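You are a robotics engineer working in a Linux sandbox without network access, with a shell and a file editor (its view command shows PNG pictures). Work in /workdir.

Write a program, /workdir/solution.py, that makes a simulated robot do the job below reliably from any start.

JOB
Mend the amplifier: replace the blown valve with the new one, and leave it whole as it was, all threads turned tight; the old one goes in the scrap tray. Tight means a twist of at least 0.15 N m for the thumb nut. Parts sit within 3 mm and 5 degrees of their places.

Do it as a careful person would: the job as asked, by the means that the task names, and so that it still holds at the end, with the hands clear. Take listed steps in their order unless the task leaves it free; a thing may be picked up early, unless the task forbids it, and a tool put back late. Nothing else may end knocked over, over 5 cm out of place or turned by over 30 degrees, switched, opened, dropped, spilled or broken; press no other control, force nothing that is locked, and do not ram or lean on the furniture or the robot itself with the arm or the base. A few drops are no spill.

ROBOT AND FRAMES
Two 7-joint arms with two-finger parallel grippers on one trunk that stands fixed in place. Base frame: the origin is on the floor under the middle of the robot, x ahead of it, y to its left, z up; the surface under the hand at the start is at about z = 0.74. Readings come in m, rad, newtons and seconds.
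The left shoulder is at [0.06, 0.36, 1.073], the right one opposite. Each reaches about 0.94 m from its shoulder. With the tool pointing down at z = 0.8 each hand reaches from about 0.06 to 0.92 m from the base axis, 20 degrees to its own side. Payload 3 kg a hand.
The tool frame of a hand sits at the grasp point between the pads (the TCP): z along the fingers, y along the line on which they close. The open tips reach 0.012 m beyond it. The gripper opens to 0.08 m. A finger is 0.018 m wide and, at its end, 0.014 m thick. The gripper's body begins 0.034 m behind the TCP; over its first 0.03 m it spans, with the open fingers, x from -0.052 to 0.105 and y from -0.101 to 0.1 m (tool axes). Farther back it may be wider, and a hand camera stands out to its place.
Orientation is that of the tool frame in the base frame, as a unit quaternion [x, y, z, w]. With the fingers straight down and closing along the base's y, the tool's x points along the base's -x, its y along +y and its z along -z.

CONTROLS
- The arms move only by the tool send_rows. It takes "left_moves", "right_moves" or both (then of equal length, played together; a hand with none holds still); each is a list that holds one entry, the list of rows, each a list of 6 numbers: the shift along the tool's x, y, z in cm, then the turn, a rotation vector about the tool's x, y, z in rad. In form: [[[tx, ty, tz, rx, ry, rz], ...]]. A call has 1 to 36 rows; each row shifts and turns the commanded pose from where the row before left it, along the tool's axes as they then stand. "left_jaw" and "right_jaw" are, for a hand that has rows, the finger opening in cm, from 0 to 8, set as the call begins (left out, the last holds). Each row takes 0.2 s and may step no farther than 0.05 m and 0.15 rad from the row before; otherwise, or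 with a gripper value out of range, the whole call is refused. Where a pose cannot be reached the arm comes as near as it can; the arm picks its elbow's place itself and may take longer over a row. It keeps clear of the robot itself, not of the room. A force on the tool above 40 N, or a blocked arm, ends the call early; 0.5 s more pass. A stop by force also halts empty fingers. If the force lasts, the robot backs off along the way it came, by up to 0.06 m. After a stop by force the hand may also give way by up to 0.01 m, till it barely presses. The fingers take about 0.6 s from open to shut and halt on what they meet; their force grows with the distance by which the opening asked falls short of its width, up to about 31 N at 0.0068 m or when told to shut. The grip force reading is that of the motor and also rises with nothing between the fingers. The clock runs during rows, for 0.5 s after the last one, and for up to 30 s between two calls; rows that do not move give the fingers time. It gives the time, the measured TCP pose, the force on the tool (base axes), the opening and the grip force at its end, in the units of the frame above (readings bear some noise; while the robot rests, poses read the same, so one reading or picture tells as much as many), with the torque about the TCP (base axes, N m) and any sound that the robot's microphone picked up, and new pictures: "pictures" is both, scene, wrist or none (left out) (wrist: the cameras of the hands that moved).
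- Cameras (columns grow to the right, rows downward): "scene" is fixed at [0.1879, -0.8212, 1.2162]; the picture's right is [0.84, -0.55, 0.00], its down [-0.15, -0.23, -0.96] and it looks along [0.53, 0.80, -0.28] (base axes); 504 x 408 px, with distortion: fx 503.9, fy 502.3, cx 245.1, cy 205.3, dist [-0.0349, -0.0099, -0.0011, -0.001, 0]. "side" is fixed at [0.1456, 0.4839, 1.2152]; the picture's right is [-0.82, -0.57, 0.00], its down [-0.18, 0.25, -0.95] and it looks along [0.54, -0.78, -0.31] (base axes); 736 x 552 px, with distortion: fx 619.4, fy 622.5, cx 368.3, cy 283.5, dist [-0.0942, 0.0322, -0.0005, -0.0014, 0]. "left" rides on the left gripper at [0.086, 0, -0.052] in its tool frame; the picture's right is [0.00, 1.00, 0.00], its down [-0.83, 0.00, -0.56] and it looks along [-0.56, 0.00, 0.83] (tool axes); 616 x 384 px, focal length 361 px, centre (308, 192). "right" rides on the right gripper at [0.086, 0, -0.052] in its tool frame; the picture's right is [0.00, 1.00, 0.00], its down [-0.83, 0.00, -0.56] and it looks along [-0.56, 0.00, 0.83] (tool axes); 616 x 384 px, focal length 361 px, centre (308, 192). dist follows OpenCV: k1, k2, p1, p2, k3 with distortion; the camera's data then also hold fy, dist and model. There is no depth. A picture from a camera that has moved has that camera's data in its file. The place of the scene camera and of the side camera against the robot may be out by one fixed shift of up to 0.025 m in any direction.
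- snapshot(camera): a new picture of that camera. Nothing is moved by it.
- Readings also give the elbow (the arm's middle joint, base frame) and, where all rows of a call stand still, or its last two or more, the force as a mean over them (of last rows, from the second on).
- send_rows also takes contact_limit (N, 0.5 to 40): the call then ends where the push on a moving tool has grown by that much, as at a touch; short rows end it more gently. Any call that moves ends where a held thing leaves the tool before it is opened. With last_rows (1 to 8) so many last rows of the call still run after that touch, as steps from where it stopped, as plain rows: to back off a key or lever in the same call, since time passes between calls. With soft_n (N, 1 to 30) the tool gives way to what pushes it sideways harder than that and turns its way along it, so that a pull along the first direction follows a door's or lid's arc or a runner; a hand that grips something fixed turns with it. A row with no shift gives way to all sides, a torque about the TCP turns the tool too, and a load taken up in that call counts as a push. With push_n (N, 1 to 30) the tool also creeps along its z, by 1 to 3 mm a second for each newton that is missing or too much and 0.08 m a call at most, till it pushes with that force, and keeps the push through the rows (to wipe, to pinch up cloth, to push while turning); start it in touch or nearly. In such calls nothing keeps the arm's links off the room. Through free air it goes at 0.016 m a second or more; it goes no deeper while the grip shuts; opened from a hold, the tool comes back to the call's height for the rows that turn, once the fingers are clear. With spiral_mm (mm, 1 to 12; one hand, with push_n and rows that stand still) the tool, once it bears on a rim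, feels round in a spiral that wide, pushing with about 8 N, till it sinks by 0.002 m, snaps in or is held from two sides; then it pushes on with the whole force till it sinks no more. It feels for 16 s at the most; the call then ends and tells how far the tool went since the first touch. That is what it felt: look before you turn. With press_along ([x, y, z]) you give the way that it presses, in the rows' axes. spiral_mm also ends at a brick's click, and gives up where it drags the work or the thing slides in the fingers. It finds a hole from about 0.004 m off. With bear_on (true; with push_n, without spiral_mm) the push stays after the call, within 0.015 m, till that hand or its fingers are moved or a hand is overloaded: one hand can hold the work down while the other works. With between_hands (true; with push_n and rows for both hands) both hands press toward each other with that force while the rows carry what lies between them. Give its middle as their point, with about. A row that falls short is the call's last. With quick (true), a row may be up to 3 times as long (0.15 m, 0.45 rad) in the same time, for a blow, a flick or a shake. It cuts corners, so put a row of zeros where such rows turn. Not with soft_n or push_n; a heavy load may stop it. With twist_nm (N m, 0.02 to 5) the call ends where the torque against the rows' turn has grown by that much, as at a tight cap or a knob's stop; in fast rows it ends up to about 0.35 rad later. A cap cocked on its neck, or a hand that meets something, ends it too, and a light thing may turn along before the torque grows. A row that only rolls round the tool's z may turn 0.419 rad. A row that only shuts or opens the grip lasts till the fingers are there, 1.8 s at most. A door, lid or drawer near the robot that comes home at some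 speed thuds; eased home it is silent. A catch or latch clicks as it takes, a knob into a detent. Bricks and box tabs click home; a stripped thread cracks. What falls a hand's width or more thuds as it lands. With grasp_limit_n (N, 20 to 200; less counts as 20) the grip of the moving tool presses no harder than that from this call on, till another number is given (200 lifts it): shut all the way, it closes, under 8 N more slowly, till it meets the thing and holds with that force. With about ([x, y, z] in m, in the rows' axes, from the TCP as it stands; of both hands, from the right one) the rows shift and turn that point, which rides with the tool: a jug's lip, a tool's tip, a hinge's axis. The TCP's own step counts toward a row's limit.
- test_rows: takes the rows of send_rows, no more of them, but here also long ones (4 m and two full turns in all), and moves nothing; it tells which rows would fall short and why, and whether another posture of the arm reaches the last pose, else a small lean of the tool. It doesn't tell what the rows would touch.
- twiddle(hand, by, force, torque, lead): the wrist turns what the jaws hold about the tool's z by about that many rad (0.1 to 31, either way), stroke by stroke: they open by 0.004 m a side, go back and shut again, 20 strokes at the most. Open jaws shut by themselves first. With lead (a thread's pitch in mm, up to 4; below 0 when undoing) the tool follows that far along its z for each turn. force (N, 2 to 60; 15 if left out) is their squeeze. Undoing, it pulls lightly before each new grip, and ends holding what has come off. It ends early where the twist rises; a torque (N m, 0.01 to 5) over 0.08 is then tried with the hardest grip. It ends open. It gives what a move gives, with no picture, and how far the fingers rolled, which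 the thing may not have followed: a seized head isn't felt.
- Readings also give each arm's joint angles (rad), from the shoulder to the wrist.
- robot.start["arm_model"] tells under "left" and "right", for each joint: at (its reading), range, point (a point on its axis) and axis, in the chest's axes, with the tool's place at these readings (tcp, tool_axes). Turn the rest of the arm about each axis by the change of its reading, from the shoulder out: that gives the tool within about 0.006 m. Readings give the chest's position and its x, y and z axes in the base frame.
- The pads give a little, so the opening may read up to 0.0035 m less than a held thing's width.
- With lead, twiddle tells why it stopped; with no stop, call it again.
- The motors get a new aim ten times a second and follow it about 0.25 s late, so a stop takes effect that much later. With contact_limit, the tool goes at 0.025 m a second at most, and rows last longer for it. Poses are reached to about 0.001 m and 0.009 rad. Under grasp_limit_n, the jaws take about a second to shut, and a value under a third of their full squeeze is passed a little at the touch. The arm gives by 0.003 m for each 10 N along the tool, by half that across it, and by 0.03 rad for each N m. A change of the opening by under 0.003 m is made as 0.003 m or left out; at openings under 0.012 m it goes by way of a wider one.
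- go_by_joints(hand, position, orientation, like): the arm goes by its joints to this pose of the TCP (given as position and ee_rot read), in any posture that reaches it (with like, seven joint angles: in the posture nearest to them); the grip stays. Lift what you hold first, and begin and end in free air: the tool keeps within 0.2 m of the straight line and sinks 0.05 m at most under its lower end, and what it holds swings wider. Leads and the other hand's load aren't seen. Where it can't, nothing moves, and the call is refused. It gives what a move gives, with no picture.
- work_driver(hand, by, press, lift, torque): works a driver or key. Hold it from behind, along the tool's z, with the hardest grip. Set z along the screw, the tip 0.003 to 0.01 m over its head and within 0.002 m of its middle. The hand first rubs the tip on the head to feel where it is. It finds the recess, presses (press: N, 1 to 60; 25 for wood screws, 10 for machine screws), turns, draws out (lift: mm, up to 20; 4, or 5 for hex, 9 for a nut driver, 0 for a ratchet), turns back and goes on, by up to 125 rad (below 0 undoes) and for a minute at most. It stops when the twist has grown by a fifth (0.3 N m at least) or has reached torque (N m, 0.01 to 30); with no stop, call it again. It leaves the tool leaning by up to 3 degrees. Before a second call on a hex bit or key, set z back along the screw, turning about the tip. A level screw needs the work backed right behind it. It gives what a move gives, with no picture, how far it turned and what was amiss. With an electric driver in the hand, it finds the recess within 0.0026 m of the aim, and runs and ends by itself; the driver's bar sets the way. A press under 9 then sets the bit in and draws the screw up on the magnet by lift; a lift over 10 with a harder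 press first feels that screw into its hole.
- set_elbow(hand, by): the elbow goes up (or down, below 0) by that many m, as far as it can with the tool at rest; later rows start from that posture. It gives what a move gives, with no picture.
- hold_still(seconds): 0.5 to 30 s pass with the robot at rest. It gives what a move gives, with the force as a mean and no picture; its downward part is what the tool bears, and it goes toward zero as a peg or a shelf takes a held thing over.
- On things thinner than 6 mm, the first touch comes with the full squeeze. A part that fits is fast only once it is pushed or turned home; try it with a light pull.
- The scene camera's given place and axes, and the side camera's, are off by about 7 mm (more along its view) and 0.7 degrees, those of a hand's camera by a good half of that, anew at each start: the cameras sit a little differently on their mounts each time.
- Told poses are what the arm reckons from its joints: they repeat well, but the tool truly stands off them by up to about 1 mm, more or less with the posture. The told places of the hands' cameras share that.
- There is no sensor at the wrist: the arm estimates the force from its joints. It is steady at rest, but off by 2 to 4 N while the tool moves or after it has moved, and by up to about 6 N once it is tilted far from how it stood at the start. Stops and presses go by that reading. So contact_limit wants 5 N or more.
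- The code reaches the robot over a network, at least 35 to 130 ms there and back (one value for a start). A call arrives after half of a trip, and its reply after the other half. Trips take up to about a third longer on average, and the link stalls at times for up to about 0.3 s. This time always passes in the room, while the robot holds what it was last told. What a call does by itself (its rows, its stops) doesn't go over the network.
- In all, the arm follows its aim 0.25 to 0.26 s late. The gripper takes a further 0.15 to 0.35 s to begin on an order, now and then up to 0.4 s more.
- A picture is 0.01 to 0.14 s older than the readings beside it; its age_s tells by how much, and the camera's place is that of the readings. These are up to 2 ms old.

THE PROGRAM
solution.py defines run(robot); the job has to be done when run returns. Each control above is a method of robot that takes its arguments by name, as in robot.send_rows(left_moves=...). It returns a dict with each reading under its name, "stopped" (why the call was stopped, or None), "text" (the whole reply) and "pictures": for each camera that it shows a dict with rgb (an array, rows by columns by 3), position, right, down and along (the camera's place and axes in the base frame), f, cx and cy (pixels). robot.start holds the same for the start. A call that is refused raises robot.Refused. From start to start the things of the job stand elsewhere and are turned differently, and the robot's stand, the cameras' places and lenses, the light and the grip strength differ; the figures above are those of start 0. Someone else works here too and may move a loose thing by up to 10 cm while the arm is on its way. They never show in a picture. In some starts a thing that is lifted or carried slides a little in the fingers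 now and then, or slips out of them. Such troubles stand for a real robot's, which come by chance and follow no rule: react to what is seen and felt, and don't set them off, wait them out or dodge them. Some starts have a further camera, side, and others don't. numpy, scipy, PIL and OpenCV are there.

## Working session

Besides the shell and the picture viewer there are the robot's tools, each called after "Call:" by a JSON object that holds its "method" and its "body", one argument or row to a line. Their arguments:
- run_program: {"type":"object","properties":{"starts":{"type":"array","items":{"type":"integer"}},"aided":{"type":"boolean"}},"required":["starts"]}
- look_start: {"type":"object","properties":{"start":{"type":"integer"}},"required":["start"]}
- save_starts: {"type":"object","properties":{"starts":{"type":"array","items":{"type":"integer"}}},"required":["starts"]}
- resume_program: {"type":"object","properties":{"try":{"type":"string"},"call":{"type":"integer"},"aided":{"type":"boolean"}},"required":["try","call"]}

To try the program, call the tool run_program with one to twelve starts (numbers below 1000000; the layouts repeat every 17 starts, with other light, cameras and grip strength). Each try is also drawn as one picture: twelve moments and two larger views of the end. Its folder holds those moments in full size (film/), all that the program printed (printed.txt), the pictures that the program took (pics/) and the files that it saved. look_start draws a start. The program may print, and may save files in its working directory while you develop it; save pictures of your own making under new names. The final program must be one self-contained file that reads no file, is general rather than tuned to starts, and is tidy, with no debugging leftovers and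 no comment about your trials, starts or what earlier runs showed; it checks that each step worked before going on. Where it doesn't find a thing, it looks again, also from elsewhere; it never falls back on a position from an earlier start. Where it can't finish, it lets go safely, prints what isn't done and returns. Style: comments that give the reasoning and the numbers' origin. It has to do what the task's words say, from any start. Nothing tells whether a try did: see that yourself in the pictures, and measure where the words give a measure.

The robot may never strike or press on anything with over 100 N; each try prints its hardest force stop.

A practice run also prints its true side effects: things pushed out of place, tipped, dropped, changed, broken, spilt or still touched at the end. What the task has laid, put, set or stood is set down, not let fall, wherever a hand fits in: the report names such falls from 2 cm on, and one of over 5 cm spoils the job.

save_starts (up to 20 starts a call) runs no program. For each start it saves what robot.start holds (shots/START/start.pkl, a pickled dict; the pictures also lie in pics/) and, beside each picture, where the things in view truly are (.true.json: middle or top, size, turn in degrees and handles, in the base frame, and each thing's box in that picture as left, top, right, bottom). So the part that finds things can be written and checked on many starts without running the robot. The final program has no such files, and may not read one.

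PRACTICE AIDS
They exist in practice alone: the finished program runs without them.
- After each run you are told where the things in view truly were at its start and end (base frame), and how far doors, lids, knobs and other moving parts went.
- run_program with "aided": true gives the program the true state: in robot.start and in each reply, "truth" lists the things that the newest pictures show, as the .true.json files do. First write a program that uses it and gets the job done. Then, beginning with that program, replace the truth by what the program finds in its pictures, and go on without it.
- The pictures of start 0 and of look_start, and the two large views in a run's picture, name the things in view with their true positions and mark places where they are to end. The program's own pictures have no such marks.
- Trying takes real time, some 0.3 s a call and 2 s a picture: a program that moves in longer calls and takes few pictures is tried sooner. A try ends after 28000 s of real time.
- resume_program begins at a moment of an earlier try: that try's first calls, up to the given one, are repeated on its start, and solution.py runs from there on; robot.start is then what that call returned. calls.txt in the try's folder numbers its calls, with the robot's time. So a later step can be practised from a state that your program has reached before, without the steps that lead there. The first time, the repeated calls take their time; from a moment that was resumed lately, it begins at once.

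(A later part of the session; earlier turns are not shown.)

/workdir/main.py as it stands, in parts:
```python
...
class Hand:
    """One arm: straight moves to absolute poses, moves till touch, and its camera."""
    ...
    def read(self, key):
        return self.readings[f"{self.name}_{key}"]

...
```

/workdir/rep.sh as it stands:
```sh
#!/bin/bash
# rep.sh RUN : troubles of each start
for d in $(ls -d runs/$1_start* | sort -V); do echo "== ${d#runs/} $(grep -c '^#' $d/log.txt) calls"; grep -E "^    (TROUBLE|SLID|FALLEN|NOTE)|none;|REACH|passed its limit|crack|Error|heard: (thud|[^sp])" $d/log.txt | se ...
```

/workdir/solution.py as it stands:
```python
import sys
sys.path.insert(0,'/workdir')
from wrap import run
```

Call:
{"method": "run_program", "body": {
  "starts": [1,3,7,4,13,14],
  "aided": true
}}

```text
start 1: the program ran to its end; ended at 1158 s after 894 calls; force stops 0; side effects: wj amp nut on the floor; picture: runs/022_start1/film.png
truly, at the start (base frame, m): valve retainer middle [0.656, 0.005, 0.884], turned -90.0 degrees; valve cage middle [0.656, 0.005, 0.864], turned -90.0 degrees; valve middle [0.656, 0.05, 0.837], turned -90.0 degrees; valve middle [0.544, -0.095, 0.794], turned -90.0 degrees; thumb nut middle [0.656, 0.005, 0.895], turned -90.0 degrees; thumb nut middle [0.656, 0.106, 0.922], turned -90.0 degrees; thumb nut middle [0.656, -0.096, 0.922], turned -90.0 degrees; blown valve middle [0.656, -0.04, 0.837], turned -90.0 degrees; scrap top [0.511, 0.093, 0.744], turned -105.0 degrees; diffuser block middle [0.693, -0.28, 0.793], turned -95.0 degrees; diffuser block middle [0.617, -0.283, 0.781], turned -91.0 degrees; diffuser block middle [0.541, -0.283, 0.781], turned -96.0 degrees; diffuser block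 middle [0.769, -0.28, 0.793], turned -92.0 degrees; red plug middle [0.554, 0.406, 0.746], turned 90.0 degrees; diffuser block middle [0.538, -0.36, 0.769], turned -87.0 degrees
truly, at the end (base frame, m): valve retainer middle [0.656, 0.005, 0.884], turned -90.0 degrees; valve cage middle [0.656, 0.005, 0.864], turned -90.0 degrees; valve middle [0.656, 0.05, 0.837], turned -90.0 degrees; valve middle [0.656, -0.04, 0.837], turned -89.0 degrees; thumb nut middle [0.656, 0.005, 0.895], turned -27.0 degrees; thumb nut middle [0.469, 0.302, 0.747], turned 29.0 degrees; thumb nut middle [0.206, 0.845, 0.013], turned 91.0 degrees; blown valve middle [0.505, 0.092, 0.76], turned 107.0 degrees; scrap top [0.511, 0.093, 0.744], turned -105.0 degrees; diffuser block middle [0.465, -0.51, 0.757], turned -85.0 degrees
Stopped: the right cage nut is not to be found. Not done: do up the right cage nut; do up the left cage nut.

start 3: the program ran to its end; ended at 773 s after 666 calls; force stops 0; side effects: none; picture: runs/022_start3/film.png
truly, at the start (base frame, m): valve retainer middle [0.756, -0.145, 0.884], turned -90.0 degrees; valve cage middle [0.756, -0.145, 0.864], turned -90.0 degrees; valve middle [0.756, -0.1, 0.837], turned -90.0 degrees; valve middle [0.611, -0.35, 0.794], turned -82.0 degrees; thumb nut middle [0.756, -0.145, 0.895], turned -90.0 degrees; thumb nut middle [0.756, -0.044, 0.922], turned -90.0 degrees; thumb nut middle [0.756, -0.246, 0.922], turned -90.0 degrees; blown valve middle [0.756, -0.19, 0.837], turned -90.0 degrees; scrap top [0.621, -0.216, 0.744], turned -20.0 degrees; red plug middle [0.654, 0.256, 0.746], turned 90.0 degrees; red plug middle [0.654, 0.294, 0.746], turned 90.0 degrees; diffuser block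 middle [0.641, -0.433, 0.781], turned -96.0 degrees; valve holder middle [0.611, -0.35, 0.751], turned -82.0 degrees; red patch lead middle [0.753, 0.275, 0.743]; diffuser block middle [0.565, -0.435, 0.757], turned -90.0 degrees; orange plug middle [0.654, 0.328, 0.746], turned 90.0 degrees
truly, at the end (base frame, m): valve retainer middle [0.756, -0.145, 0.884], turned -90.0 degrees; valve cage middle [0.501, 0.191, 0.814], turned 0.0 degrees; valve middle [0.755, -0.1, 0.837], turned -90.0 degrees; valve middle [0.755, -0.19, 0.837], turned -90.0 degrees; thumb nut middle [0.47, 0.291, 0.747], turned -132.0 degrees; thumb nut middle [0.401, 0.289, 0.747], turned 75.0 degrees; thumb nut middle [0.562, -0.121, 0.747], turned 90.0 degrees; blown valve middle [0.618, -0.215, 0.76], turned 102.0 degrees; scrap top [0.621, -0.216, 0.744], turned -20.0 degrees
Stopped: the right hand did not get to [0.47  0.289 0.972]: out of reach. Not done: do up the retainer's nut; put the cage back; do up the right cage nut; do up the left cage nut.

start 7: the program ran to its end; ended at 1323 s after 847 calls; force stops 0; side effects: none; picture: runs/022_start7/film.png
truly, at the start (base frame, m): valve retainer middle [0.656, -0.145, 0.884], turned -90.0 degrees; valve cage middle [0.656, -0.145, 0.864], turned -90.0 degrees; valve middle [0.656, -0.1, 0.837], turned -90.0 degrees; valve middle [0.511, -0.285, 0.794], turned -80.0 degrees; thumb nut middle [0.656, -0.145, 0.895], turned -90.0 degrees; thumb nut middle [0.656, -0.044, 0.922], turned -90.0 degrees; thumb nut middle [0.656, -0.246, 0.922], turned -90.0 degrees; blown valve middle [0.656, -0.19, 0.837], turned -90.0 degrees; scrap top [0.516, 0.008, 0.744], turned -97.0 degrees; diffuser block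 middle [0.541, -0.433, 0.781], turned -96.0 degrees; diffuser block middle [0.465, -0.435, 0.757], turned -90.0 degrees; scrap tray middle [0.516, 0.008, 0.757], turned -97.0 degrees; red patch lead middle [0.653, 0.275, 0.743]; diffuser block middle [0.617, -0.433, 0.781], turned -91.0 degrees; valve holder middle [0.511, -0.285, 0.751], turned -80.0 degrees; valve amplifier middle [0.693, -0.145, 0.832], turned -90.0 degrees
truly, at the end (base frame, m): valve retainer middle [0.656, -0.145, 0.884], turned -90.0 degrees; valve cage middle [0.655, -0.145, 0.864], turned -89.0 degrees; valve middle [0.655, -0.1, 0.837], turned -90.0 degrees; valve middle [0.655, -0.19, 0.837], turned -90.0 degrees; thumb nut middle [0.655, -0.145, 0.895], turned -5.0 degrees; thumb nut middle [0.655, -0.044, 0.922], turned 16.0 degrees; thumb nut middle [0.655, -0.246, 0.922], turned 86.0 degrees; blown valve middle [0.511, 0.004, 0.76], turned 116.0 degrees; scrap top [0.516, 0.008, 0.744], turned -97.0 degrees; diffuser block middle [0.465, -0.66, 0.757], turned -85.0 degrees; diffuser block middle [0.465, -0.51, 0.757], turned -84.0 degrees
The new valve is in, the old one in the tray, and the amplifier is closed and tight.

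start 4: the program ran to its end; ended at 1130 s after 904 calls; force stops 0; side effects: none; picture: runs/022_start4/film.png
truly, at the start (base frame, m): valve retainer middle [0.706, -0.195, 0.884], turned -90.0 degrees; valve cage middle [0.706, -0.195, 0.864], turned -90.0 degrees; valve middle [0.706, -0.15, 0.837], turned -90.0 degrees; valve middle [0.589, -0.272, 0.794], turned -118.0 degrees; thumb nut middle [0.706, -0.195, 0.895], turned -90.0 degrees; thumb nut middle [0.706, -0.094, 0.922], turned -90.0 degrees; thumb nut middle [0.706, -0.296, 0.922], turned -90.0 degrees; blown valve middle [0.706, -0.24, 0.837], turned -90.0 degrees; scrap top [0.57, -0.048, 0.744], turned -100.0 degrees; diffuser block middle [0.591, -0.483, 0.781], turned -96.0 degrees
truly, at the end (base frame, m): 
Stopped: could not pick up the retainer's nut. Not done: do up the retainer's nut; put the cage back; do up the right cage nut; do up the left cage nut.

start 13: the program ran to its end; ended at 796 s after 626 calls; force stops 0; side effects: none; picture: runs/022_start13/film.png
truly, at the start (base frame, m): valve retainer middle [0.706, 0.055, 0.884], turned -90.0 degrees; valve cage middle [0.706, 0.055, 0.864], turned -90.0 degrees; valve middle [0.706, 0.1, 0.837], turned -90.0 degrees; valve middle [0.659, -0.148, 0.794], turned -98.0 degrees; thumb nut middle [0.706, 0.055, 0.895], turned -90.0 degrees; thumb nut middle [0.706, 0.156, 0.922], turned -90.0 degrees; thumb nut middle [0.706, -0.046, 0.922], turned -90.0 degrees; blown valve middle [0.706, 0.01, 0.837], turned -90.0 degrees; scrap top [0.557, 0.006, 0.744], turned 140.0 degrees; diffuser block middle [0.591, -0.233, 0.781], turned -96.0 degrees; diffuser block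 middle [0.667, -0.233, 0.781], turned -91.0 degrees; diffuser block middle [0.743, -0.23, 0.793], turned -95.0 degrees; diffuser block middle [0.588, -0.31, 0.769], turned -87.0 degrees; diffuser block middle [0.515, -0.235, 0.757], turned -90.0 degrees; diffuser block middle [0.515, -0.31, 0.757], turned -84.0 degrees; valve holder middle [0.659, -0.148, 0.751], turned -98.0 degrees
truly, at the end (base frame, m): valve retainer middle [0.551, 0.191, 0.744], turned -90.0 degrees; valve cage middle [0.481, 0.469, 0.814], turned -90.0 degrees; valve middle [0.706, 0.1, 0.837], turned -90.0 degrees; valve middle [0.56, 0.039, 0.769], turned 94.0 degrees; thumb nut middle [0.649, 0.331, 0.747], turned 58.0 degrees; thumb nut middle [0.711, 0.33, 0.747], turned 16.0 degrees; thumb nut middle [0.54, -0.128, 0.747], turned -106.0 degrees; blown valve middle [0.551, 0.003, 0.759], turned 107.0 degrees; scrap top [0.557, 0.006, 0.744], turned 140.0 degrees
Stopped: the right hand did not get to [0.705 0.01  1.035]: out of reach. Not done: fit the new valve; put the retainer back; do up the retainer's nut; put the cage back; do up the right cage nut; do up the left cage nut.

start 14: the program ran to its end; ended at 778 s after 622 calls; force stops 0; side effects: none; picture: runs/022_start14/film.png
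truly, at the start (base frame, m): valve retainer middle [0.656, -0.095, 0.884], turned -90.0 degrees; valve cage middle [0.656, -0.095, 0.864], turned -90.0 degrees; valve middle [0.656, -0.05, 0.837], turned -90.0 degrees; valve middle [0.651, -0.294, 0.794], turned -52.0 degrees; thumb nut middle [0.656, -0.095, 0.895], turned -90.0 degrees; thumb nut middle [0.656, 0.006, 0.922], turned -90.0 degrees; thumb nut middle [0.656, -0.196, 0.922], turned -90.0 degrees; blown valve middle [0.656, -0.14, 0.837], turned -90.0 degrees; scrap top [0.507, 0.02, 0.744], turned -76.0 degrees; diffuser block middle [0.541, -0.383, 0.781], turned -96.0 degrees; diffuser block middle [0.465, -0.385, 0.757], turned -90.0 degrees; diffuser block middle [0.617, -0.383, 0.781], turned -91.0 degrees; diffuser block middle [0.538, -0.46, 0.769], turned -87.0 degrees; diffuser block middle [0.465, -0.46, 0.757], turned -84.0 degrees; diffuser block middle [0.693, -0.38, 0.793], turned -95.0 degrees; valve holder middle [0.651, -0.294, 0.751], turned -52.0 degrees
truly, at the end (base frame, m): valve retainer middle [0.5, -0.141, 0.744], turned -90.0 degrees; valve cage middle [0.429, 0.241, 0.814], turned 0.0 degrees; valve middle [0.656, -0.05, 0.837], turned -90.0 degrees; valve middle [0.651, -0.294, 0.794], turned -52.0 degrees; thumb nut middle [0.47, -0.288, 0.747], turned 37.0 degrees; thumb nut middle [0.659, 0.191, 0.747], turned 40.0 degrees; thumb nut middle [0.499, -0.25, 0.747], turned -86.0 degrees; blown valve middle [0.486, 0.007, 0.759], turned 178.0 degrees; scrap top [0.507, 0.018, 0.744], turned -75.0 degrees; diffuser block middle [0.465, -0.61, 0.757], turned -85.0 degrees
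Stopped: the tray has been moved. Not done: lay the blown valve in the tray; see that it lies there; fit the new valve; put the retainer back; do up the retainer's nut; put the cage back; do up the right cage nut; do up the left cage nut.
```

```bash
cd /workdir && ./rep.sh 022 170 16 | sed 's/attempt>//'
```

```text
== 022_start1 735 calls
    SLID right cage nut #175 pt>put_aside>set_down>carry>travel>lower z=0.784 d=[0.8, 1.8, 2.1] tilt 1->1 o=0.0235
    SLID retainer #377 t>put_aside>take>take_off_seat>lift>move z=0.918 d=[-0.0, -1.1, 25.5] tilt -0->-0 o=0.034
    SLID retainer #378 mpt>put_aside>set_down>carry>travel>move z=0.925 d=[0.6, 0.2, 7.1] tilt -0->-0 o=0.0
    TROUBLE the retainer slipped out of the fingers
    FALLEN retainer at [0.6565, 0.0046, 0.884] yaw 0.1 tilt 0.0 ERR [0.5, -0.4, 0.0] yaw 0.1 truetilt 0
    NOTE cover 0.29 [([0.505, 0.092, 0.76], 92), ([0.511, 0.093, 0.757], 0)]
#700 t=974 r do_up>start_thread>bring_over_seat>carry>travel>move  p=[0.4876, -0.1604, 0.9738] F=[0.7, -0.4, 0.1] o=0.0 heard: thud | stopped in row 5 (right hand
    SLID right cage nut #700 thread>bring_over_seat>carry>travel>move z=0.974 d=[-235.6, 16.3, 72.2] tilt -0->-0 o=0.0
    TROUBLE the right cage nut slipped out of the fingers
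#701 t=975 r back_off>grip jaw=4.0 p=[0.4876, -0.1609, 0.9741] F=[0.7, 0.0, -1.1] o=0.04 heard: thud, thud
    FALLEN right cage nut at [0.5455, -0.0968, 0.751] yaw 100.7 tilt 0.0 ERR [-110.5, -101.8, -144.0] yaw 37.7 truetilt 0
    SIGHT right cage nut none; truth [([0.656, 0.005, 0.895], 0), ([0.469, 0.302, 0.747], 0), ([0.206, 0.845, 0.013], 90)]
    SIGHT right cage nut none; truth [([0.656, 0.005, 0.895], 0), ([0.469, 0.302, 0.747], 0), ([0.206, 0.845, 0.013], 90)]
    SIGHT right cage nut none; truth [([0.656, 0.005, 0.895], 0), ([0.469, 0.302, 0.747], 0), ([0.206, 0.845, 0.013], 90)]
    SIGHT right cage nut none; truth [([0.656, 0.005, 0.895], 0), ([0.469, 0.302, 0.747], 0), ([0.206, 0.845, 0.013], 90)]
    SIGHT right cage nut none; truth [([0.656, 0.005, 0.895], 0), ([0.469, 0.302, 0.747], 0), ([0.206, 0.845, 0.013], 90)]
== 022_start3 593 calls
    TROUBLE there is no room for the cage
    SLID retainer #333 mpt>put_aside>set_down>carry>travel>move z=0.972 d=[-0.5, -0.2, 2.6] tilt -0->-0 o=0.0331
    NOTE cover 0.28 [([0.618, -0.215, 0.76], 92), ([0.621, -0.216, 0.757], 0)]
#479 REACH do_up>take>fetch>locate>views>watch>travel>move>in_reach right hand would fall short: row 15, 16, 17 (row 15: joint 3 at its end (1 is at the shoulder)
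#480 REACH do_up>take>fetch>locate>views>watch>travel>move>in_reach right hand would fall short: row 12, 13, 14, 15, 16, 17 (row 12: the arm is stretched; short b
#481 REACH do_up>take>fetch>locate>views>watch>travel>move>in_reach right hand would fall short: row 16, 17, 18 (row 16: joint 7 at its end (1 is at the shoulder)
#482 REACH do_up>take>fetch>locate>views>watch>travel>move>in_reach right hand would fall short: row 12, 13, 14, 15, 16, 17, 18 (row 12: the arm is stretched; sho
    TROUBLE the right hand did not get to [0.476 0.387 0.976]: out of reach
#487 REACH do_up>take>fetch>locate>views>watch>travel>move>in_reach right hand would fall short: row 1, 2, 3, 4 (row 1: joint 3 at its end (1 is at the shoulder);
#488 REACH do_up>take>fetch>locate>views>watch>travel>move>in_reach right hand would fall short: row 1, 2, 3, 4 (row 1: joint 3 at its end (1 is at the shoulder);
#489 REACH do_up>take>fetch>locate>views>watch>travel>move>in_reach right hand would fall short: row 15, 16, 17, 18 (row 15: the arm is stretched; short by 0.039 
#490 REACH do_up>take>fetch>locate>views>watch>travel>move>in_reach right hand would fall short: row 1, 2, 3, 4, 5, 6, 7, 8, 9, 10, 11, 12, 13, 14, 15, 16, 17, 18
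    TROUBLE the right hand did not get to [0.479 0.426 1.034]: out of reach
#498 REACH do_up>take>fetch>travel>move>in_reach right hand would fall short: row 5, 6 (row 5: joint 7 at its end (1 is at the shoulder); short by 0.013 m and 0.0
#499 REACH do_up>take>fetch>travel>move>in_reach right hand would fall short: row 6 (row 6: joint 7 at its end (1 is at the shoulder); short by 0.0 m and 0.105 ra
#500 REACH do_up>take>fetch>travel>move>in_reach right hand would fall short: row 16 (row 16: joint 3, 7 at its end (1 is at the shoulder); short by 0.034 m and 0
== 022_start4 747 calls
    SLID right cage nut #120 mpt>put_aside>set_down>carry>travel>move z=0.974 d=[1.0, -0.8, 2.5] tilt 0->-0 o=0.0235
    SLID left cage nut #202 pt>put_aside>set_down>carry>travel>lower z=0.783 d=[1.9, -1.4, -0.7] tilt -0->-0 o=0.0235
    SLID retainer #329 t>put_aside>take>take_off_seat>lift>move z=0.918 d=[-0.2, 1.1, 25.0] tilt -0->-0 o=0.0262
    TROUBLE the retainer slipped out of the fingers
    FALLEN retainer at [0.7067, -0.1938, 0.884] yaw 0.4 tilt 0.0 ERR [0.7, 1.2, 0.0] yaw 0.4 truetilt 0
    SLID retainer #358 mpt>put_aside>set_down>carry>travel>move z=0.973 d=[0.1, 0.6, 2.3] tilt -0->-0 o=0.0333
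    NOTE cover 0.31 [([0.561, -0.05, 0.76], 92), ([0.57, -0.048, 0.757], 0)]
    SIGHT new valve none; truth [([0.706, -0.15, 0.837], 0), ([0.589, -0.272, 0.794], 0)]
    TROUBLE the mark of the new valve is not to be seen
    SIGHT new valve none; truth [([0.706, -0.15, 0.837], 0), ([0.589, -0.272, 0.794], 0)]
    SLID retainer's nut #661 do_up>start_thread>lower z=0.908 d=[-7.4, -1.1, 0.4] tilt -0->8 o=0.0235
    TROUBLE the retainer's nut is not between the fingers
    SIGHT retainer's nut none; truth []
    SIGHT retainer's nut none; truth []
    SIGHT retainer's nut none; truth []
    SIGHT retainer's nut none; truth []
== 022_start7 736 calls
#66 REACH prepare>calibrate>sight>travel>move>in_reach left hand would fall short: row 4 (row 4: the arm is stretched; short by 0.009 m and 0.035 rad; no clear po
#67 REACH prepare>calibrate>sight>travel>move>in_reach left hand would fall short: row 2, 3, 4 (row 2: the arm is stretched; short by 0.009 m and 0.035 rad; no cl
#68 REACH prepare>calibrate>sight>travel>move>in_reach left hand would fall short: row 13, 14, 15, 16 (row 13: joint 7 at its end (1 is at the shoulder); short by
#69 REACH prepare>calibrate>sight>travel>move>in_reach left hand would fall short: row 2, 3, 4, 5, 6, 7, 8, 9, 10, 11, 12, 13, 14, 15, 16 (row 2: the arm is stret
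    TROUBLE the left hand did not get to [ 0.613 -0.189  1.093]: out of reach
    NOTE cover 0.27 [([0.511, 0.004, 0.76], 92), ([0.516, 0.008, 0.757], 0)]
== 022_start13 534 calls
    NOTE cover 0.29 [([0.556, 0.005, 0.76], 92), ([0.557, 0.006, 0.757], 0)]
    SIGHT new valve none; truth [([0.706, 0.1, 0.837], 0), ([0.659, -0.148, 0.794], 0)]
#475 REACH fit_spare>plug_in>bring_over_seat>carry>travel>move>in_reach right hand would fall short: row 4 (row 4: joint 1 at its end (1 is at the shoulder); shor
#476 REACH fit_spare>plug_in>bring_over_seat>carry>travel>move>in_reach right hand would fall short: row 4 (row 4: joint 1 at its end (1 is at the shoulder); shor
#477 REACH fit_spare>plug_in>bring_over_seat>carry>travel>move>in_reach right hand would fall short: row 4 (row 4: joint 1 at its end (1 is at the shoulder); shor
#478 REACH fit_spare>plug_in>bring_over_seat>carry>travel>move>in_reach right hand would fall short: row 11, 12, 13, 14, 15, 16, 17, 18, 19 (row 11: joint 7 at it
#479 REACH fit_spare>plug_in>bring_over_seat>carry>travel>move>in_reach right hand would fall short: row 4, 5, 6, 7, 8, 9, 10, 11, 12, 13, 14, 15, 16, 17, 18, 19 
    TROUBLE the right hand did not get to [0.705 0.01  1.035]: out of reach
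#492 REACH follow_amp>see_panel>views>watch>travel>move>in_reach right hand would fall short: row 4 (row 4: joint 1 at its end (1 is at the shoulder); short by 0.
#493 REACH follow_amp>see_panel>views>watch>travel>move>in_reach right hand would fall short: row 3, 4 (row 3: joint 1 at its end (1 is at the shoulder); short by
#494 REACH follow_amp>see_panel>views>watch>travel>move>in_reach right hand would fall short: row 13, 14, 15, 16, 17 (row 13: joint 2, 7 at its end (1 is at the s
#495 REACH follow_amp>see_panel>views>watch>travel>move>in_reach right hand would fall short: row 3, 4, 5, 6, 7, 8, 9, 10, 11, 12, 13, 14, 15, 16, 17 (row 3: join
    TROUBLE the right hand did not get to [0.498 0.107 1.035]: out of reach
#500 REACH fit_spare>plug_in>bring_over_seat>carry>travel>move>in_reach right hand would fall short: row 4, 5, 6 (row 4: joint 1 at its end (1 is at the shoulder)
#501 REACH fit_spare>plug_in>bring_over_seat>carry>travel>move>in_reach right hand would fall short: row 3, 4, 5, 6 (row 3: joint 1 at its end (1 is at the should
#502 REACH fit_spare>plug_in>bring_over_seat>carry>travel>move>in_reach right hand would fall short: row 14, 15, 16, 17, 18, 19, 20, 21, 22 (row 14: joint 1, 7 at
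== 022_start14 496 calls
    SLID blown valve #417 y_in_tray>locate>views>watch>travel>move z=1.034 d=[0.2, 0.4, 2.3] tilt -0->0 o=0.0274
    SIGHT scrap tray none; truth [([0.507, 0.02, 0.757], 0)]
    TROUBLE the tray has been moved
    SLID blown valve #435 w_amp>see_panel>views>watch>travel>lower z=0.968 d=[-0.3, -0.3, 3.5] tilt 0->1 o=0.027
    SIGHT scrap tray none; truth [([0.507, 0.02, 0.757], 0)]
    TROUBLE the tray has been moved
    SIGHT scrap tray none; truth [([0.507, 0.02, 0.757], 0)]
    TROUBLE the tray has been moved
    SIGHT scrap tray none; truth [([0.507, 0.02, 0.757], 0)]
    TROUBLE the tray has been moved
    SLID blown valve #535 ow_amp>see_panel>views>watch>travel>move z=1.035 d=[-0.1, -0.2, 2.2] tilt 1->-0 o=0.027
    SIGHT scrap tray none; truth [([0.507, 0.02, 0.757], 0)]
    TROUBLE the tray has been moved
    SIGHT scrap tray none; truth [([0.507, 0.02, 0.757], 0)]
    TROUBLE the tray has been moved
    SIGHT scrap tray none; truth [([0.507, 0.02, 0.757], 0)]
```

```bash
cd /workdir && cat > lg.sh <<'EOF'
#!/bin/bash
# lg.sh RUN_START from to [width]
awk -v a=$2 -v b=$3 '/^#/{n=substr($1,2)+0} n>=a&&n<=b' runs/$1/log.txt | sed -E 's/attempt>//; s/ (el=|Tz=)[^ ]*//g; s/; the commanded.*//; s/ \(the readings.*//' | cut -c1-${4:-230}
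EOF
chmod +x lg.sh; ./lg.sh 022_start1 688 702 420; echo; ./lg.sh 022_start4 652 668 260
```

```text
#688 t=961 r do_up>take>fetch>close_on>move jaw=4.4 p=[0.4887, -0.1625, 0.7944] yaw=-1.043 q7=0.67 F=[1.2, 0.8, -0.5] o=0.044 g=0.2 
#689 t=961 r do_up>take>fetch>close_on>move  p=[0.4891, -0.1616, 0.7943] yaw=-1.052 q7=0.68 F=[-0.1, -0.6, -0.7] o=0.044 g=0.1 
#690 t=962 r do_up>take>fetch>close_on>move  p=[0.4884, -0.1625, 0.7943] yaw=-1.043 q7=0.67 F=[-0.3, 0.4, -0.5] o=0.044 g=0.1 
#691 t=963 r do_up>take>fetch>close_on>move  p=[0.4881, -0.1614, 0.7946] yaw=-1.052 q7=0.68 F=[-1.8, -1.4, -0.3] o=0.044 g=0.1 
#692 t=965 r do_up>take>fetch>close_on>lower contact_limit=8 p=[0.4882, -0.1608, 0.7541] yaw=-1.050 q7=0.62 F=[-1.3, -1.1, -1.8] o=0.044 g=0.1 
#693 t=967 r do_up>take>fetch>close_on>grip jaw=0 p=[0.4885, -0.1612, 0.7538] yaw=-1.050 q7=0.61 F=[-1.5, -1.9, -1.5] o=0.0238 g=34.9 
#694 t=967 PIC p087_right_fetch-lift.pkl
    HOLD right cage nut at [0.4894, -0.162, 0.747] yaw 0.0 tilt 0.0 ERR [1.4, -1.0, -0.0] yaw -135.0 truetilt 0 sup0 0.24
#695 t=969 r do_up>take>fetch>lift  p=[0.4883, -0.1612, 0.768] yaw=-1.050 q7=0.63 F=[-1.1, -0.2, -1.9] o=0.0238 g=35.3 
#696 t=970 r do_up>take>fetch>lift>move  p=[0.4881, -0.1614, 0.7786] yaw=-1.049 q7=0.65 F=[1.5, -0.1, -2.6] o=0.0238 g=35.2 
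#698 t=972 r do_up>start_thread>bring_over_seat>carry>travel>move  p=[0.4875, -0.1615, 0.9748] yaw=-1.052 q7=0.89 F=[0.3, -0.6, -0.2] o=0.0238 g=35.0 
#700 t=974 r do_up>start_thread>bring_over_seat>carry>travel>move  p=[0.4876, -0.1604, 0.9738] yaw=0.707 q7=-0.58 F=[0.7, -0.4, 0.1] o=0.0 g=27.8 heard: thud | stopped in row 5 (right hand): the held thing left the tool
    SLID right cage nut #700 thread>bring_over_seat>carry>travel>move z=0.974 d=[-235.6, 16.3, 72.2] tilt -0->-0 o=0.0
    TROUBLE the right cage nut slipped out of the fingers
#701 t=975 r back_off>grip jaw=4.0 p=[0.4876, -0.1609, 0.9741] yaw=0.704 q7=-0.58 F=[0.7, 0.0, -1.1] o=0.04 g=0.0 heard: thud, thud
#702 t=977 r back_off  p=[0.4872, -0.1605, 1.0235] yaw=0.704 q7=-0.61 F=[0.6, -0.1, -0.1] o=0.04 g=0.0 

#653 t=900 r do_up>start_thread>bring_over_seat>carry>travel>move  p=[0.7066, -0.1938, 0.9734] yaw=1.247 q7=-0.71 F=[0.6, 0.9, -0.1] o=0.0238 g=36.0 
#654 t=902 r do_up>start_thread>bring_over_seat>carry>travel>lower contact_limit=10 p=[0.7055, -0.1938, 0.9255] yaw=1.250 q7=-0.68 F=[0.0, 2.1, 0.8] o=0.0238 g=35.7 
#655 t=903 r do_up>start_thread>bring_over_seat>carry>travel>move  p=[0.7057, -0.194, 0.9259] yaw=1.250 q7=-0.68 F=[0.1, 2.0, 0.9] o=0.0238 g=36.2 
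#656 t=903 PIC p086_right_bring_over_seat-check_hold.pkl
    CHECK retainer's nut at [0.7063, -0.1935, 0.9199] yaw -18.4 tilt 0.3 ERR [1.3, 2.5, -0.1] yaw -135.4 truetilt 0 sup0 0.68 slid [-0.0, 0.2, -0.2] [0.1, 0.1, -0.0]
#657 t=904 r do_up>start_thread>bring_over_seat>move  p=[0.7057, -0.1934, 0.9148] yaw=1.250 q7=-0.69 F=[-0.9, 0.1, -0.6] o=0.0238 g=35.7 
#658 t=905 r do_up>start_thread>bring_over_seat>move  p=[0.7068, -0.1944, 0.9147] yaw=1.257 q7=-0.69 F=[-0.9, 2.2, 0.3] o=0.0238 g=35.9 
#659 t=906 r do_up>start_thread>bring_over_seat>move  p=[0.706, -0.1946, 0.9156] yaw=1.250 q7=-0.68 F=[-1.4, 0.5, -0.6] o=0.0238 g=36.4 
#660 t=907 r do_up>start_thread>bring_over_seat>move  p=[0.7061, -0.1946, 0.9155] yaw=1.250 q7=-0.69 F=[-1.1, 2.0, -0.1] o=0.0238 g=35.6 
#661 t=910 r do_up>start_thread>lower contact_limit=6 p=[0.7054, -0.1943, 0.908] yaw=1.250 q7=-0.68 F=[1.7, 0.1, -0.3] o=0.0235 g=36.1 stopped in row 12 (right hand): touch
    SLID retainer's nut #661 do_up>start_thread>lower z=0.908 d=[-7.4, -1.1, 0.4] tilt -0->8 o=0.0235
#662 t=911 r do_up>start_thread>regrip>grip jaw=3.7 p=[0.7054, -0.1943, 0.9079] yaw=1.250 q7=-0.68 F=[1.8, 0.1, -0.7] o=0.0367 g=0.1 
#663 t=912 r do_up>start_thread>regrip  p=[0.7062, -0.1935, 0.9081] yaw=1.250 q7=-0.68 F=[2.4, 0.5, -0.8] o=0.0367 g=0.2 
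#664 t=914 r do_up>start_thread>regrip  p=[0.7065, -0.1941, 0.9082] yaw=-2.572 q7=-2.97 F=[-0.4, 0.4, 0.1] o=0.0367 g=0.0 
#665 t=915 r do_up>start_thread>regrip>grip jaw=0 p=[0.7065, -0.1939, 0.9081] yaw=-2.576 q7=-2.97 F=[0.1, 0.1, 0.0] o=0.0 g=28.3 
    TROUBLE the retainer's nut is not between the fingers
#666 t=916 r back_off>grip jaw=4.0 p=[0.7065, -0.1939, 0.9081] yaw=-2.576 q7=-2.97 F=[0.1, 0.0, -0.1] o=0.0401 g=0.0 
#667 t=918 r back_off  p=[0.7063, -0.1938, 0.9575] yaw=-2.576 q7=-2.99 F=[0.3, -0.3, 0.7] o=0.0401 g=0.0 
#668 t=919 r follow_amp>see_panel>views>watch>travel>move  p=[0.7066, -0.1936, 0.9718] yaw=-2.576 q7=-3.00 F=[0.3, 0.2, 0.1] o=0.0401 g=0.0 
```

```bash
cd /workdir && cat > slips.py <<'EOF'
import re,glob,sys,collections
N=collections.Counter(); S=collections.Counter()
for f in sorted(glob.glob('runs/*/log.txt')):
    r=int(f[5:8])
    if r<int(sys.argv[1]): continue
    L=open(f).read().split('\n'); t=0; p=None; cur=None
    for i,l in enumerate(L):
        m=re.match(r'#(\d+) t=(\d+) [lr] (\S+).* p=\[([^\]]*)\]',l)
        if m: t=int(m[2]); prev=p; p=[float(x) for x in m[4].split(',')]; w=m[3]; n=m[1]
        m=re.match(r"    HOLD (.*?) at",l)
        if m: cur=(m[1].split()[-1],t,p); N[cur[0]]+=1
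        m=re.match(r"    TROUBLE the (.*) slipped",l)
        if m and cur:
            S[cur[0]]+=1; nx=next((x for x in L[i:i+60] if 'FALLEN' in x),'')
            print(f[5:-8],cur[0],'#'+n,'from z',round(cur[2][2]-.74,3),'to',round(prev[2]-.74,3),'->',round(p[2]-.74,3),w.split('>',1)[1][-42:],'|',re.sub(r' yaw.*ERR',' ERR',nx[nx.find('at'):])[:60] )
print(N,S)
EOF
python slips.py 15
```

```text
015_start10 nut #160 from z 0.201 to 0.201 -> 0.221 move | 
016_start0 nut #114 from z 0.199 to 0.234 -> 0.234 carry>set_down>travel>move | at [0.6066, -0.1028, 0.7524] ERR [-0.4, 1.2, 1.4] yaw -19.6 
016_start10 retainer #498 from z 0.013 to 0.033 -> 0.143 ry>lay_on_seat>bring_over_seat>travel>move | at [0.4219, 0.3339, 0.7424] ERR [0.9, -0.1, -1.6] yaw -0.5 t
019_start10 nut #163 from z 0.201 to 0.234 -> 0.234 carry>set_down>travel>move | at [0.5036, 0.3507, 0.747] ERR [0.6, 0.7, 0.0] yaw 92.9 true
019_start2 nut #326 from z 0.173 to 0.194 -> 0.234 carry>set_down>travel>move | at [0.7063, 0.0549, 0.9013] ERR [0.3, -0.1, 0.3] yaw 97.0 tr
020_start0 nut #625 from z 0.014 to 0.035 -> 0.115 carry>screw_on>bring_over_seat>travel>move | at [0.4158, 0.2703, 0.747] ERR [-0.2, 0.3, 0.0] yaw 159.0 tr
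021_start1 cage #266 from z 0.19 to 0.205 -> 0.247 put_aside>take>take_off_seat>lift>move | at [0.6576, 0.005, 0.8645] ERR [0.6, 0.0, 0.5] yaw -0.0 true
022_start1 retainer #378 from z 0.152 to 0.178 -> 0.185 put_aside>set_down>carry>travel>move | at [0.6565, 0.0046, 0.884] ERR [0.5, -0.4, 0.0] yaw 0.1 true
022_start1 nut #700 from z 0.014 to 0.235 -> 0.234 t_thread>bring_over_seat>carry>travel>move | at [0.5455, -0.0968, 0.751] ERR [-110.5, -101.8, -144.0] yaw
022_start4 retainer #329 from z 0.152 to 0.167 -> 0.178 put_aside>take>take_off_seat>lift>move | at [0.7067, -0.1938, 0.884] ERR [0.7, 1.2, 0.0] yaw 0.4 true
Counter({'nut': 90, 'retainer': 32, 'cage': 29, 'valve': 28}) Counter({'nut': 6, 'retainer': 3, 'cage': 1})
```

```bash
cd /workdir && sed -n 696,703p runs/022_start1/calls.txt; cat exp_slip.py | head -40
```

```text
696 969.9 s send_rows
697 970.0 s test_rows
698 972.1 s send_rows
699 972.1 s test_rows
700 973.6 s send_rows
701 975.0 s send_rows
702 976.7 s send_rows
703 976.8 s test_rows
import numpy as np, math, main
from main import *
def run(robot):
    rd=dict(robot.start); L=Hand(robot,rd,'left'); h=Hand(robot,rd,'right'); log=open('log.txt','w',buffering=1)
    L.travel(L.rest)
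    sp=[t for t in robot.start['truth'] if t['name']=='valve' and t['centre'][2]<0.81]
    if not sp:
        h.travel(tool((0.5,-0.2,1.15),0)); sp=[t for t in robot.snapshot(camera='right')['truth'] if t['name']=='valve' and t['centre'][2]<0.81]
    c=np.array(sp[0]['centre']); part=valve('v'); last=[None]
    raw=h.call
    def call(control,**k):
        r=raw(control,**k)
        T=[t for t in r.get('truth') or [] if t['name']=='valve']
        if h.load and T:
            t=min(T,key=lambda t:np.linalg.norm(t['centre']-h.pose.p)); q=h.pose.inv()(np.array(t['centre']))*1e3
            print(f"t={rd['t']:.1f} {control} z={h.pose.p[2]:.3f} q={q.round(1).tolist()} tilt={t['tilt']} yaw={t['yaw']-round(math.degrees(h.pose.yaw))} o={h.read('opening')} g={h.read('finger_force')} {r['stopped'] or ''}",file=log)
        return r
    h.call=call
    try:
      for n in range(8):
        T=[t for t in robot.snapshot(camera='scene')['truth'] if t['name']=='valve' and t['centre'][2]<0.81]
        if T: c=np.array(T[0]['centre'])
        g=tool(at(c,0.823),0.0 if c[1]<-10 else math.radians(T[0]['yaw']+90 if T else 0))
        g=tool(g.p,wrap(g.yaw,PI/8))
        h.travel(g.raised(0.14),jaw=0.05); h.move(g.raised(0.05),0.01,exact=True); r=h.call('snapshot',camera='right')
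        c2=min([t for t in r['truth'] if t['name']=='valve'],key=lambda t:np.linalg.norm(t['centre']-g.p))['centre']
        if apart(c2,c)>0.003: print('moved',c,c2,file=log); continue
        h.lower(g,step=0.008,limit=8); h.grip(0); part.held=h.pose.inv()@Pose(at(c,SPARE_FOOT)); h.load=part
        print('GRIP',n,file=log); h.call('snapshot',camera='right')
        h.move(g.raised(0.025),0.005); h.move(g.raised(0.06),0.01)
        a=Pose(at((0.45,c[1]),g.p[2]+0.06),g.R)
        h.move(a,0.03); h.move(a.raised(0.1),0.02); h.call('hold_still',seconds=3); h.move(a,0.02); h.move(g.raised(0.06),0.03); h.call('snapshot',camera='right')
        h.move(g.raised(0.02),0.01); h.lower(g,0.002); h.let_go(0.05); h.move(g.raised(0.05),0.01)
    except Trouble as e:
        print('TROUBLE',e,rd['text'][-200:].replace('\n','|'),file=log); h.grip(0.08); h.move(h.aim.raised(0.1)); h.call('hold_still',seconds=3)
        print([t for t in h.call('snapshot',camera='right')['truth'] if t['name']=='valve'],file=log)
```

```bash
cd /workdir && cat > exp2.py <<'EOF'
import numpy as np, math, main
from main import *
def run(robot):
    rd=dict(robot.start); h=Hand(robot,rd,'right'); log=open('log.txt','w',buffering=1)
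    def show(r,tag):
        T=[(t['centre'],t['tilt'],t['yaw']) for t in r.get('truth') or [] if t['name']=='thumb nut' and abs(t['centre'][0]-0.656)>0.003 and abs(t['centre'][1]-0.302)>0.003]
        print(tag,r.get('t'),T,r.get('right_opening'),r.get('right_finger_force'),r.get('stopped'),[l for l in r['text'].split('\n') if 'heard' in l],file=log)
    show(robot.start,'start')
    for i in range(5):
        show(robot.send_rows(right_moves=[[[0,0,0,0,0,-0.4]]]),'roll')
        for k in range(3): show(robot.snapshot(camera='right'),'snap')
    for k in range(6): show(robot.snapshot(camera='right'),'snap')
EOF
printf "import sys\nsys.path.insert(0,'/workdir')\nfrom exp2 import run\n" > solution.py
```

```text
(no output)
```

Call:
{"method": "resume_program", "body": {
  "try": "022_start1",
  "call": 699,
  "aided": true
}}

```text
start 1: the program ran to its end; ended at 978 s after 26 calls; force stops 0; side effects: none; picture: runs/023_start1/film.png
truly, at the start (base frame, m): valve retainer middle [0.656, 0.005, 0.884], turned -90.0 degrees; valve cage middle [0.656, 0.005, 0.864], turned -90.0 degrees; valve middle [0.656, 0.05, 0.837], turned -90.0 degrees; valve middle [0.544, -0.095, 0.794], turned -90.0 degrees; thumb nut middle [0.656, 0.005, 0.895], turned -90.0 degrees; thumb nut middle [0.656, 0.106, 0.922], turned -90.0 degrees; thumb nut middle [0.656, -0.096, 0.922], turned -90.0 degrees; blown valve middle [0.656, -0.04, 0.837], turned -90.0 degrees; scrap top [0.511, 0.093, 0.744], turned -105.0 degrees; diffuser block middle [0.693, -0.28, 0.793], turned -95.0 degrees; diffuser block middle [0.617, -0.283, 0.781], turned -91.0 degrees; diffuser block middle [0.541, -0.283, 0.781], turned -96.0 degrees; diffuser block middle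 [0.769, -0.28, 0.793], turned -92.0 degrees; red plug middle [0.554, 0.406, 0.746], turned 90.0 degrees; diffuser block middle [0.538, -0.36, 0.769], turned -87.0 degrees
truly, at the end (base frame, m): valve retainer middle [0.656, 0.005, 0.884], turned -90.0 degrees; valve cage middle [0.656, 0.005, 0.864], turned -90.0 degrees; valve middle [0.656, 0.05, 0.837], turned -90.0 degrees; valve middle [0.656, -0.04, 0.837], turned -89.0 degrees; thumb nut middle [0.656, 0.005, 0.895], turned -27.0 degrees; thumb nut middle [0.469, 0.302, 0.747], turned 29.0 degrees; thumb nut middle [0.488, -0.159, 0.747], turned 95.0 degrees; blown valve middle [0.505, 0.092, 0.76], turned 107.0 degrees; scrap top [0.511, 0.093, 0.744], turned -105.0 degrees; diffuser block middle [0.541, -0.283, 0.781], turned -96.0 degrees; valve holder middle [0.544, -0.095, 0.751], turned -90.0 degrees; diffuser block middle [0.465, -0.285, 0.757], turned -90.0 degrees; diffuser block middle [0.617, -0.283, 0.781], turned -91.0 degrees; diffuser block middle [0.538, -0.36, 0.769], turned -87.0 degrees; diffuser block middle [0.465, -0.36, 0.757], turned -84.0 degrees; diffuser block middle [0.693, -0.28, 0.793], turned -95.0 degrees
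```

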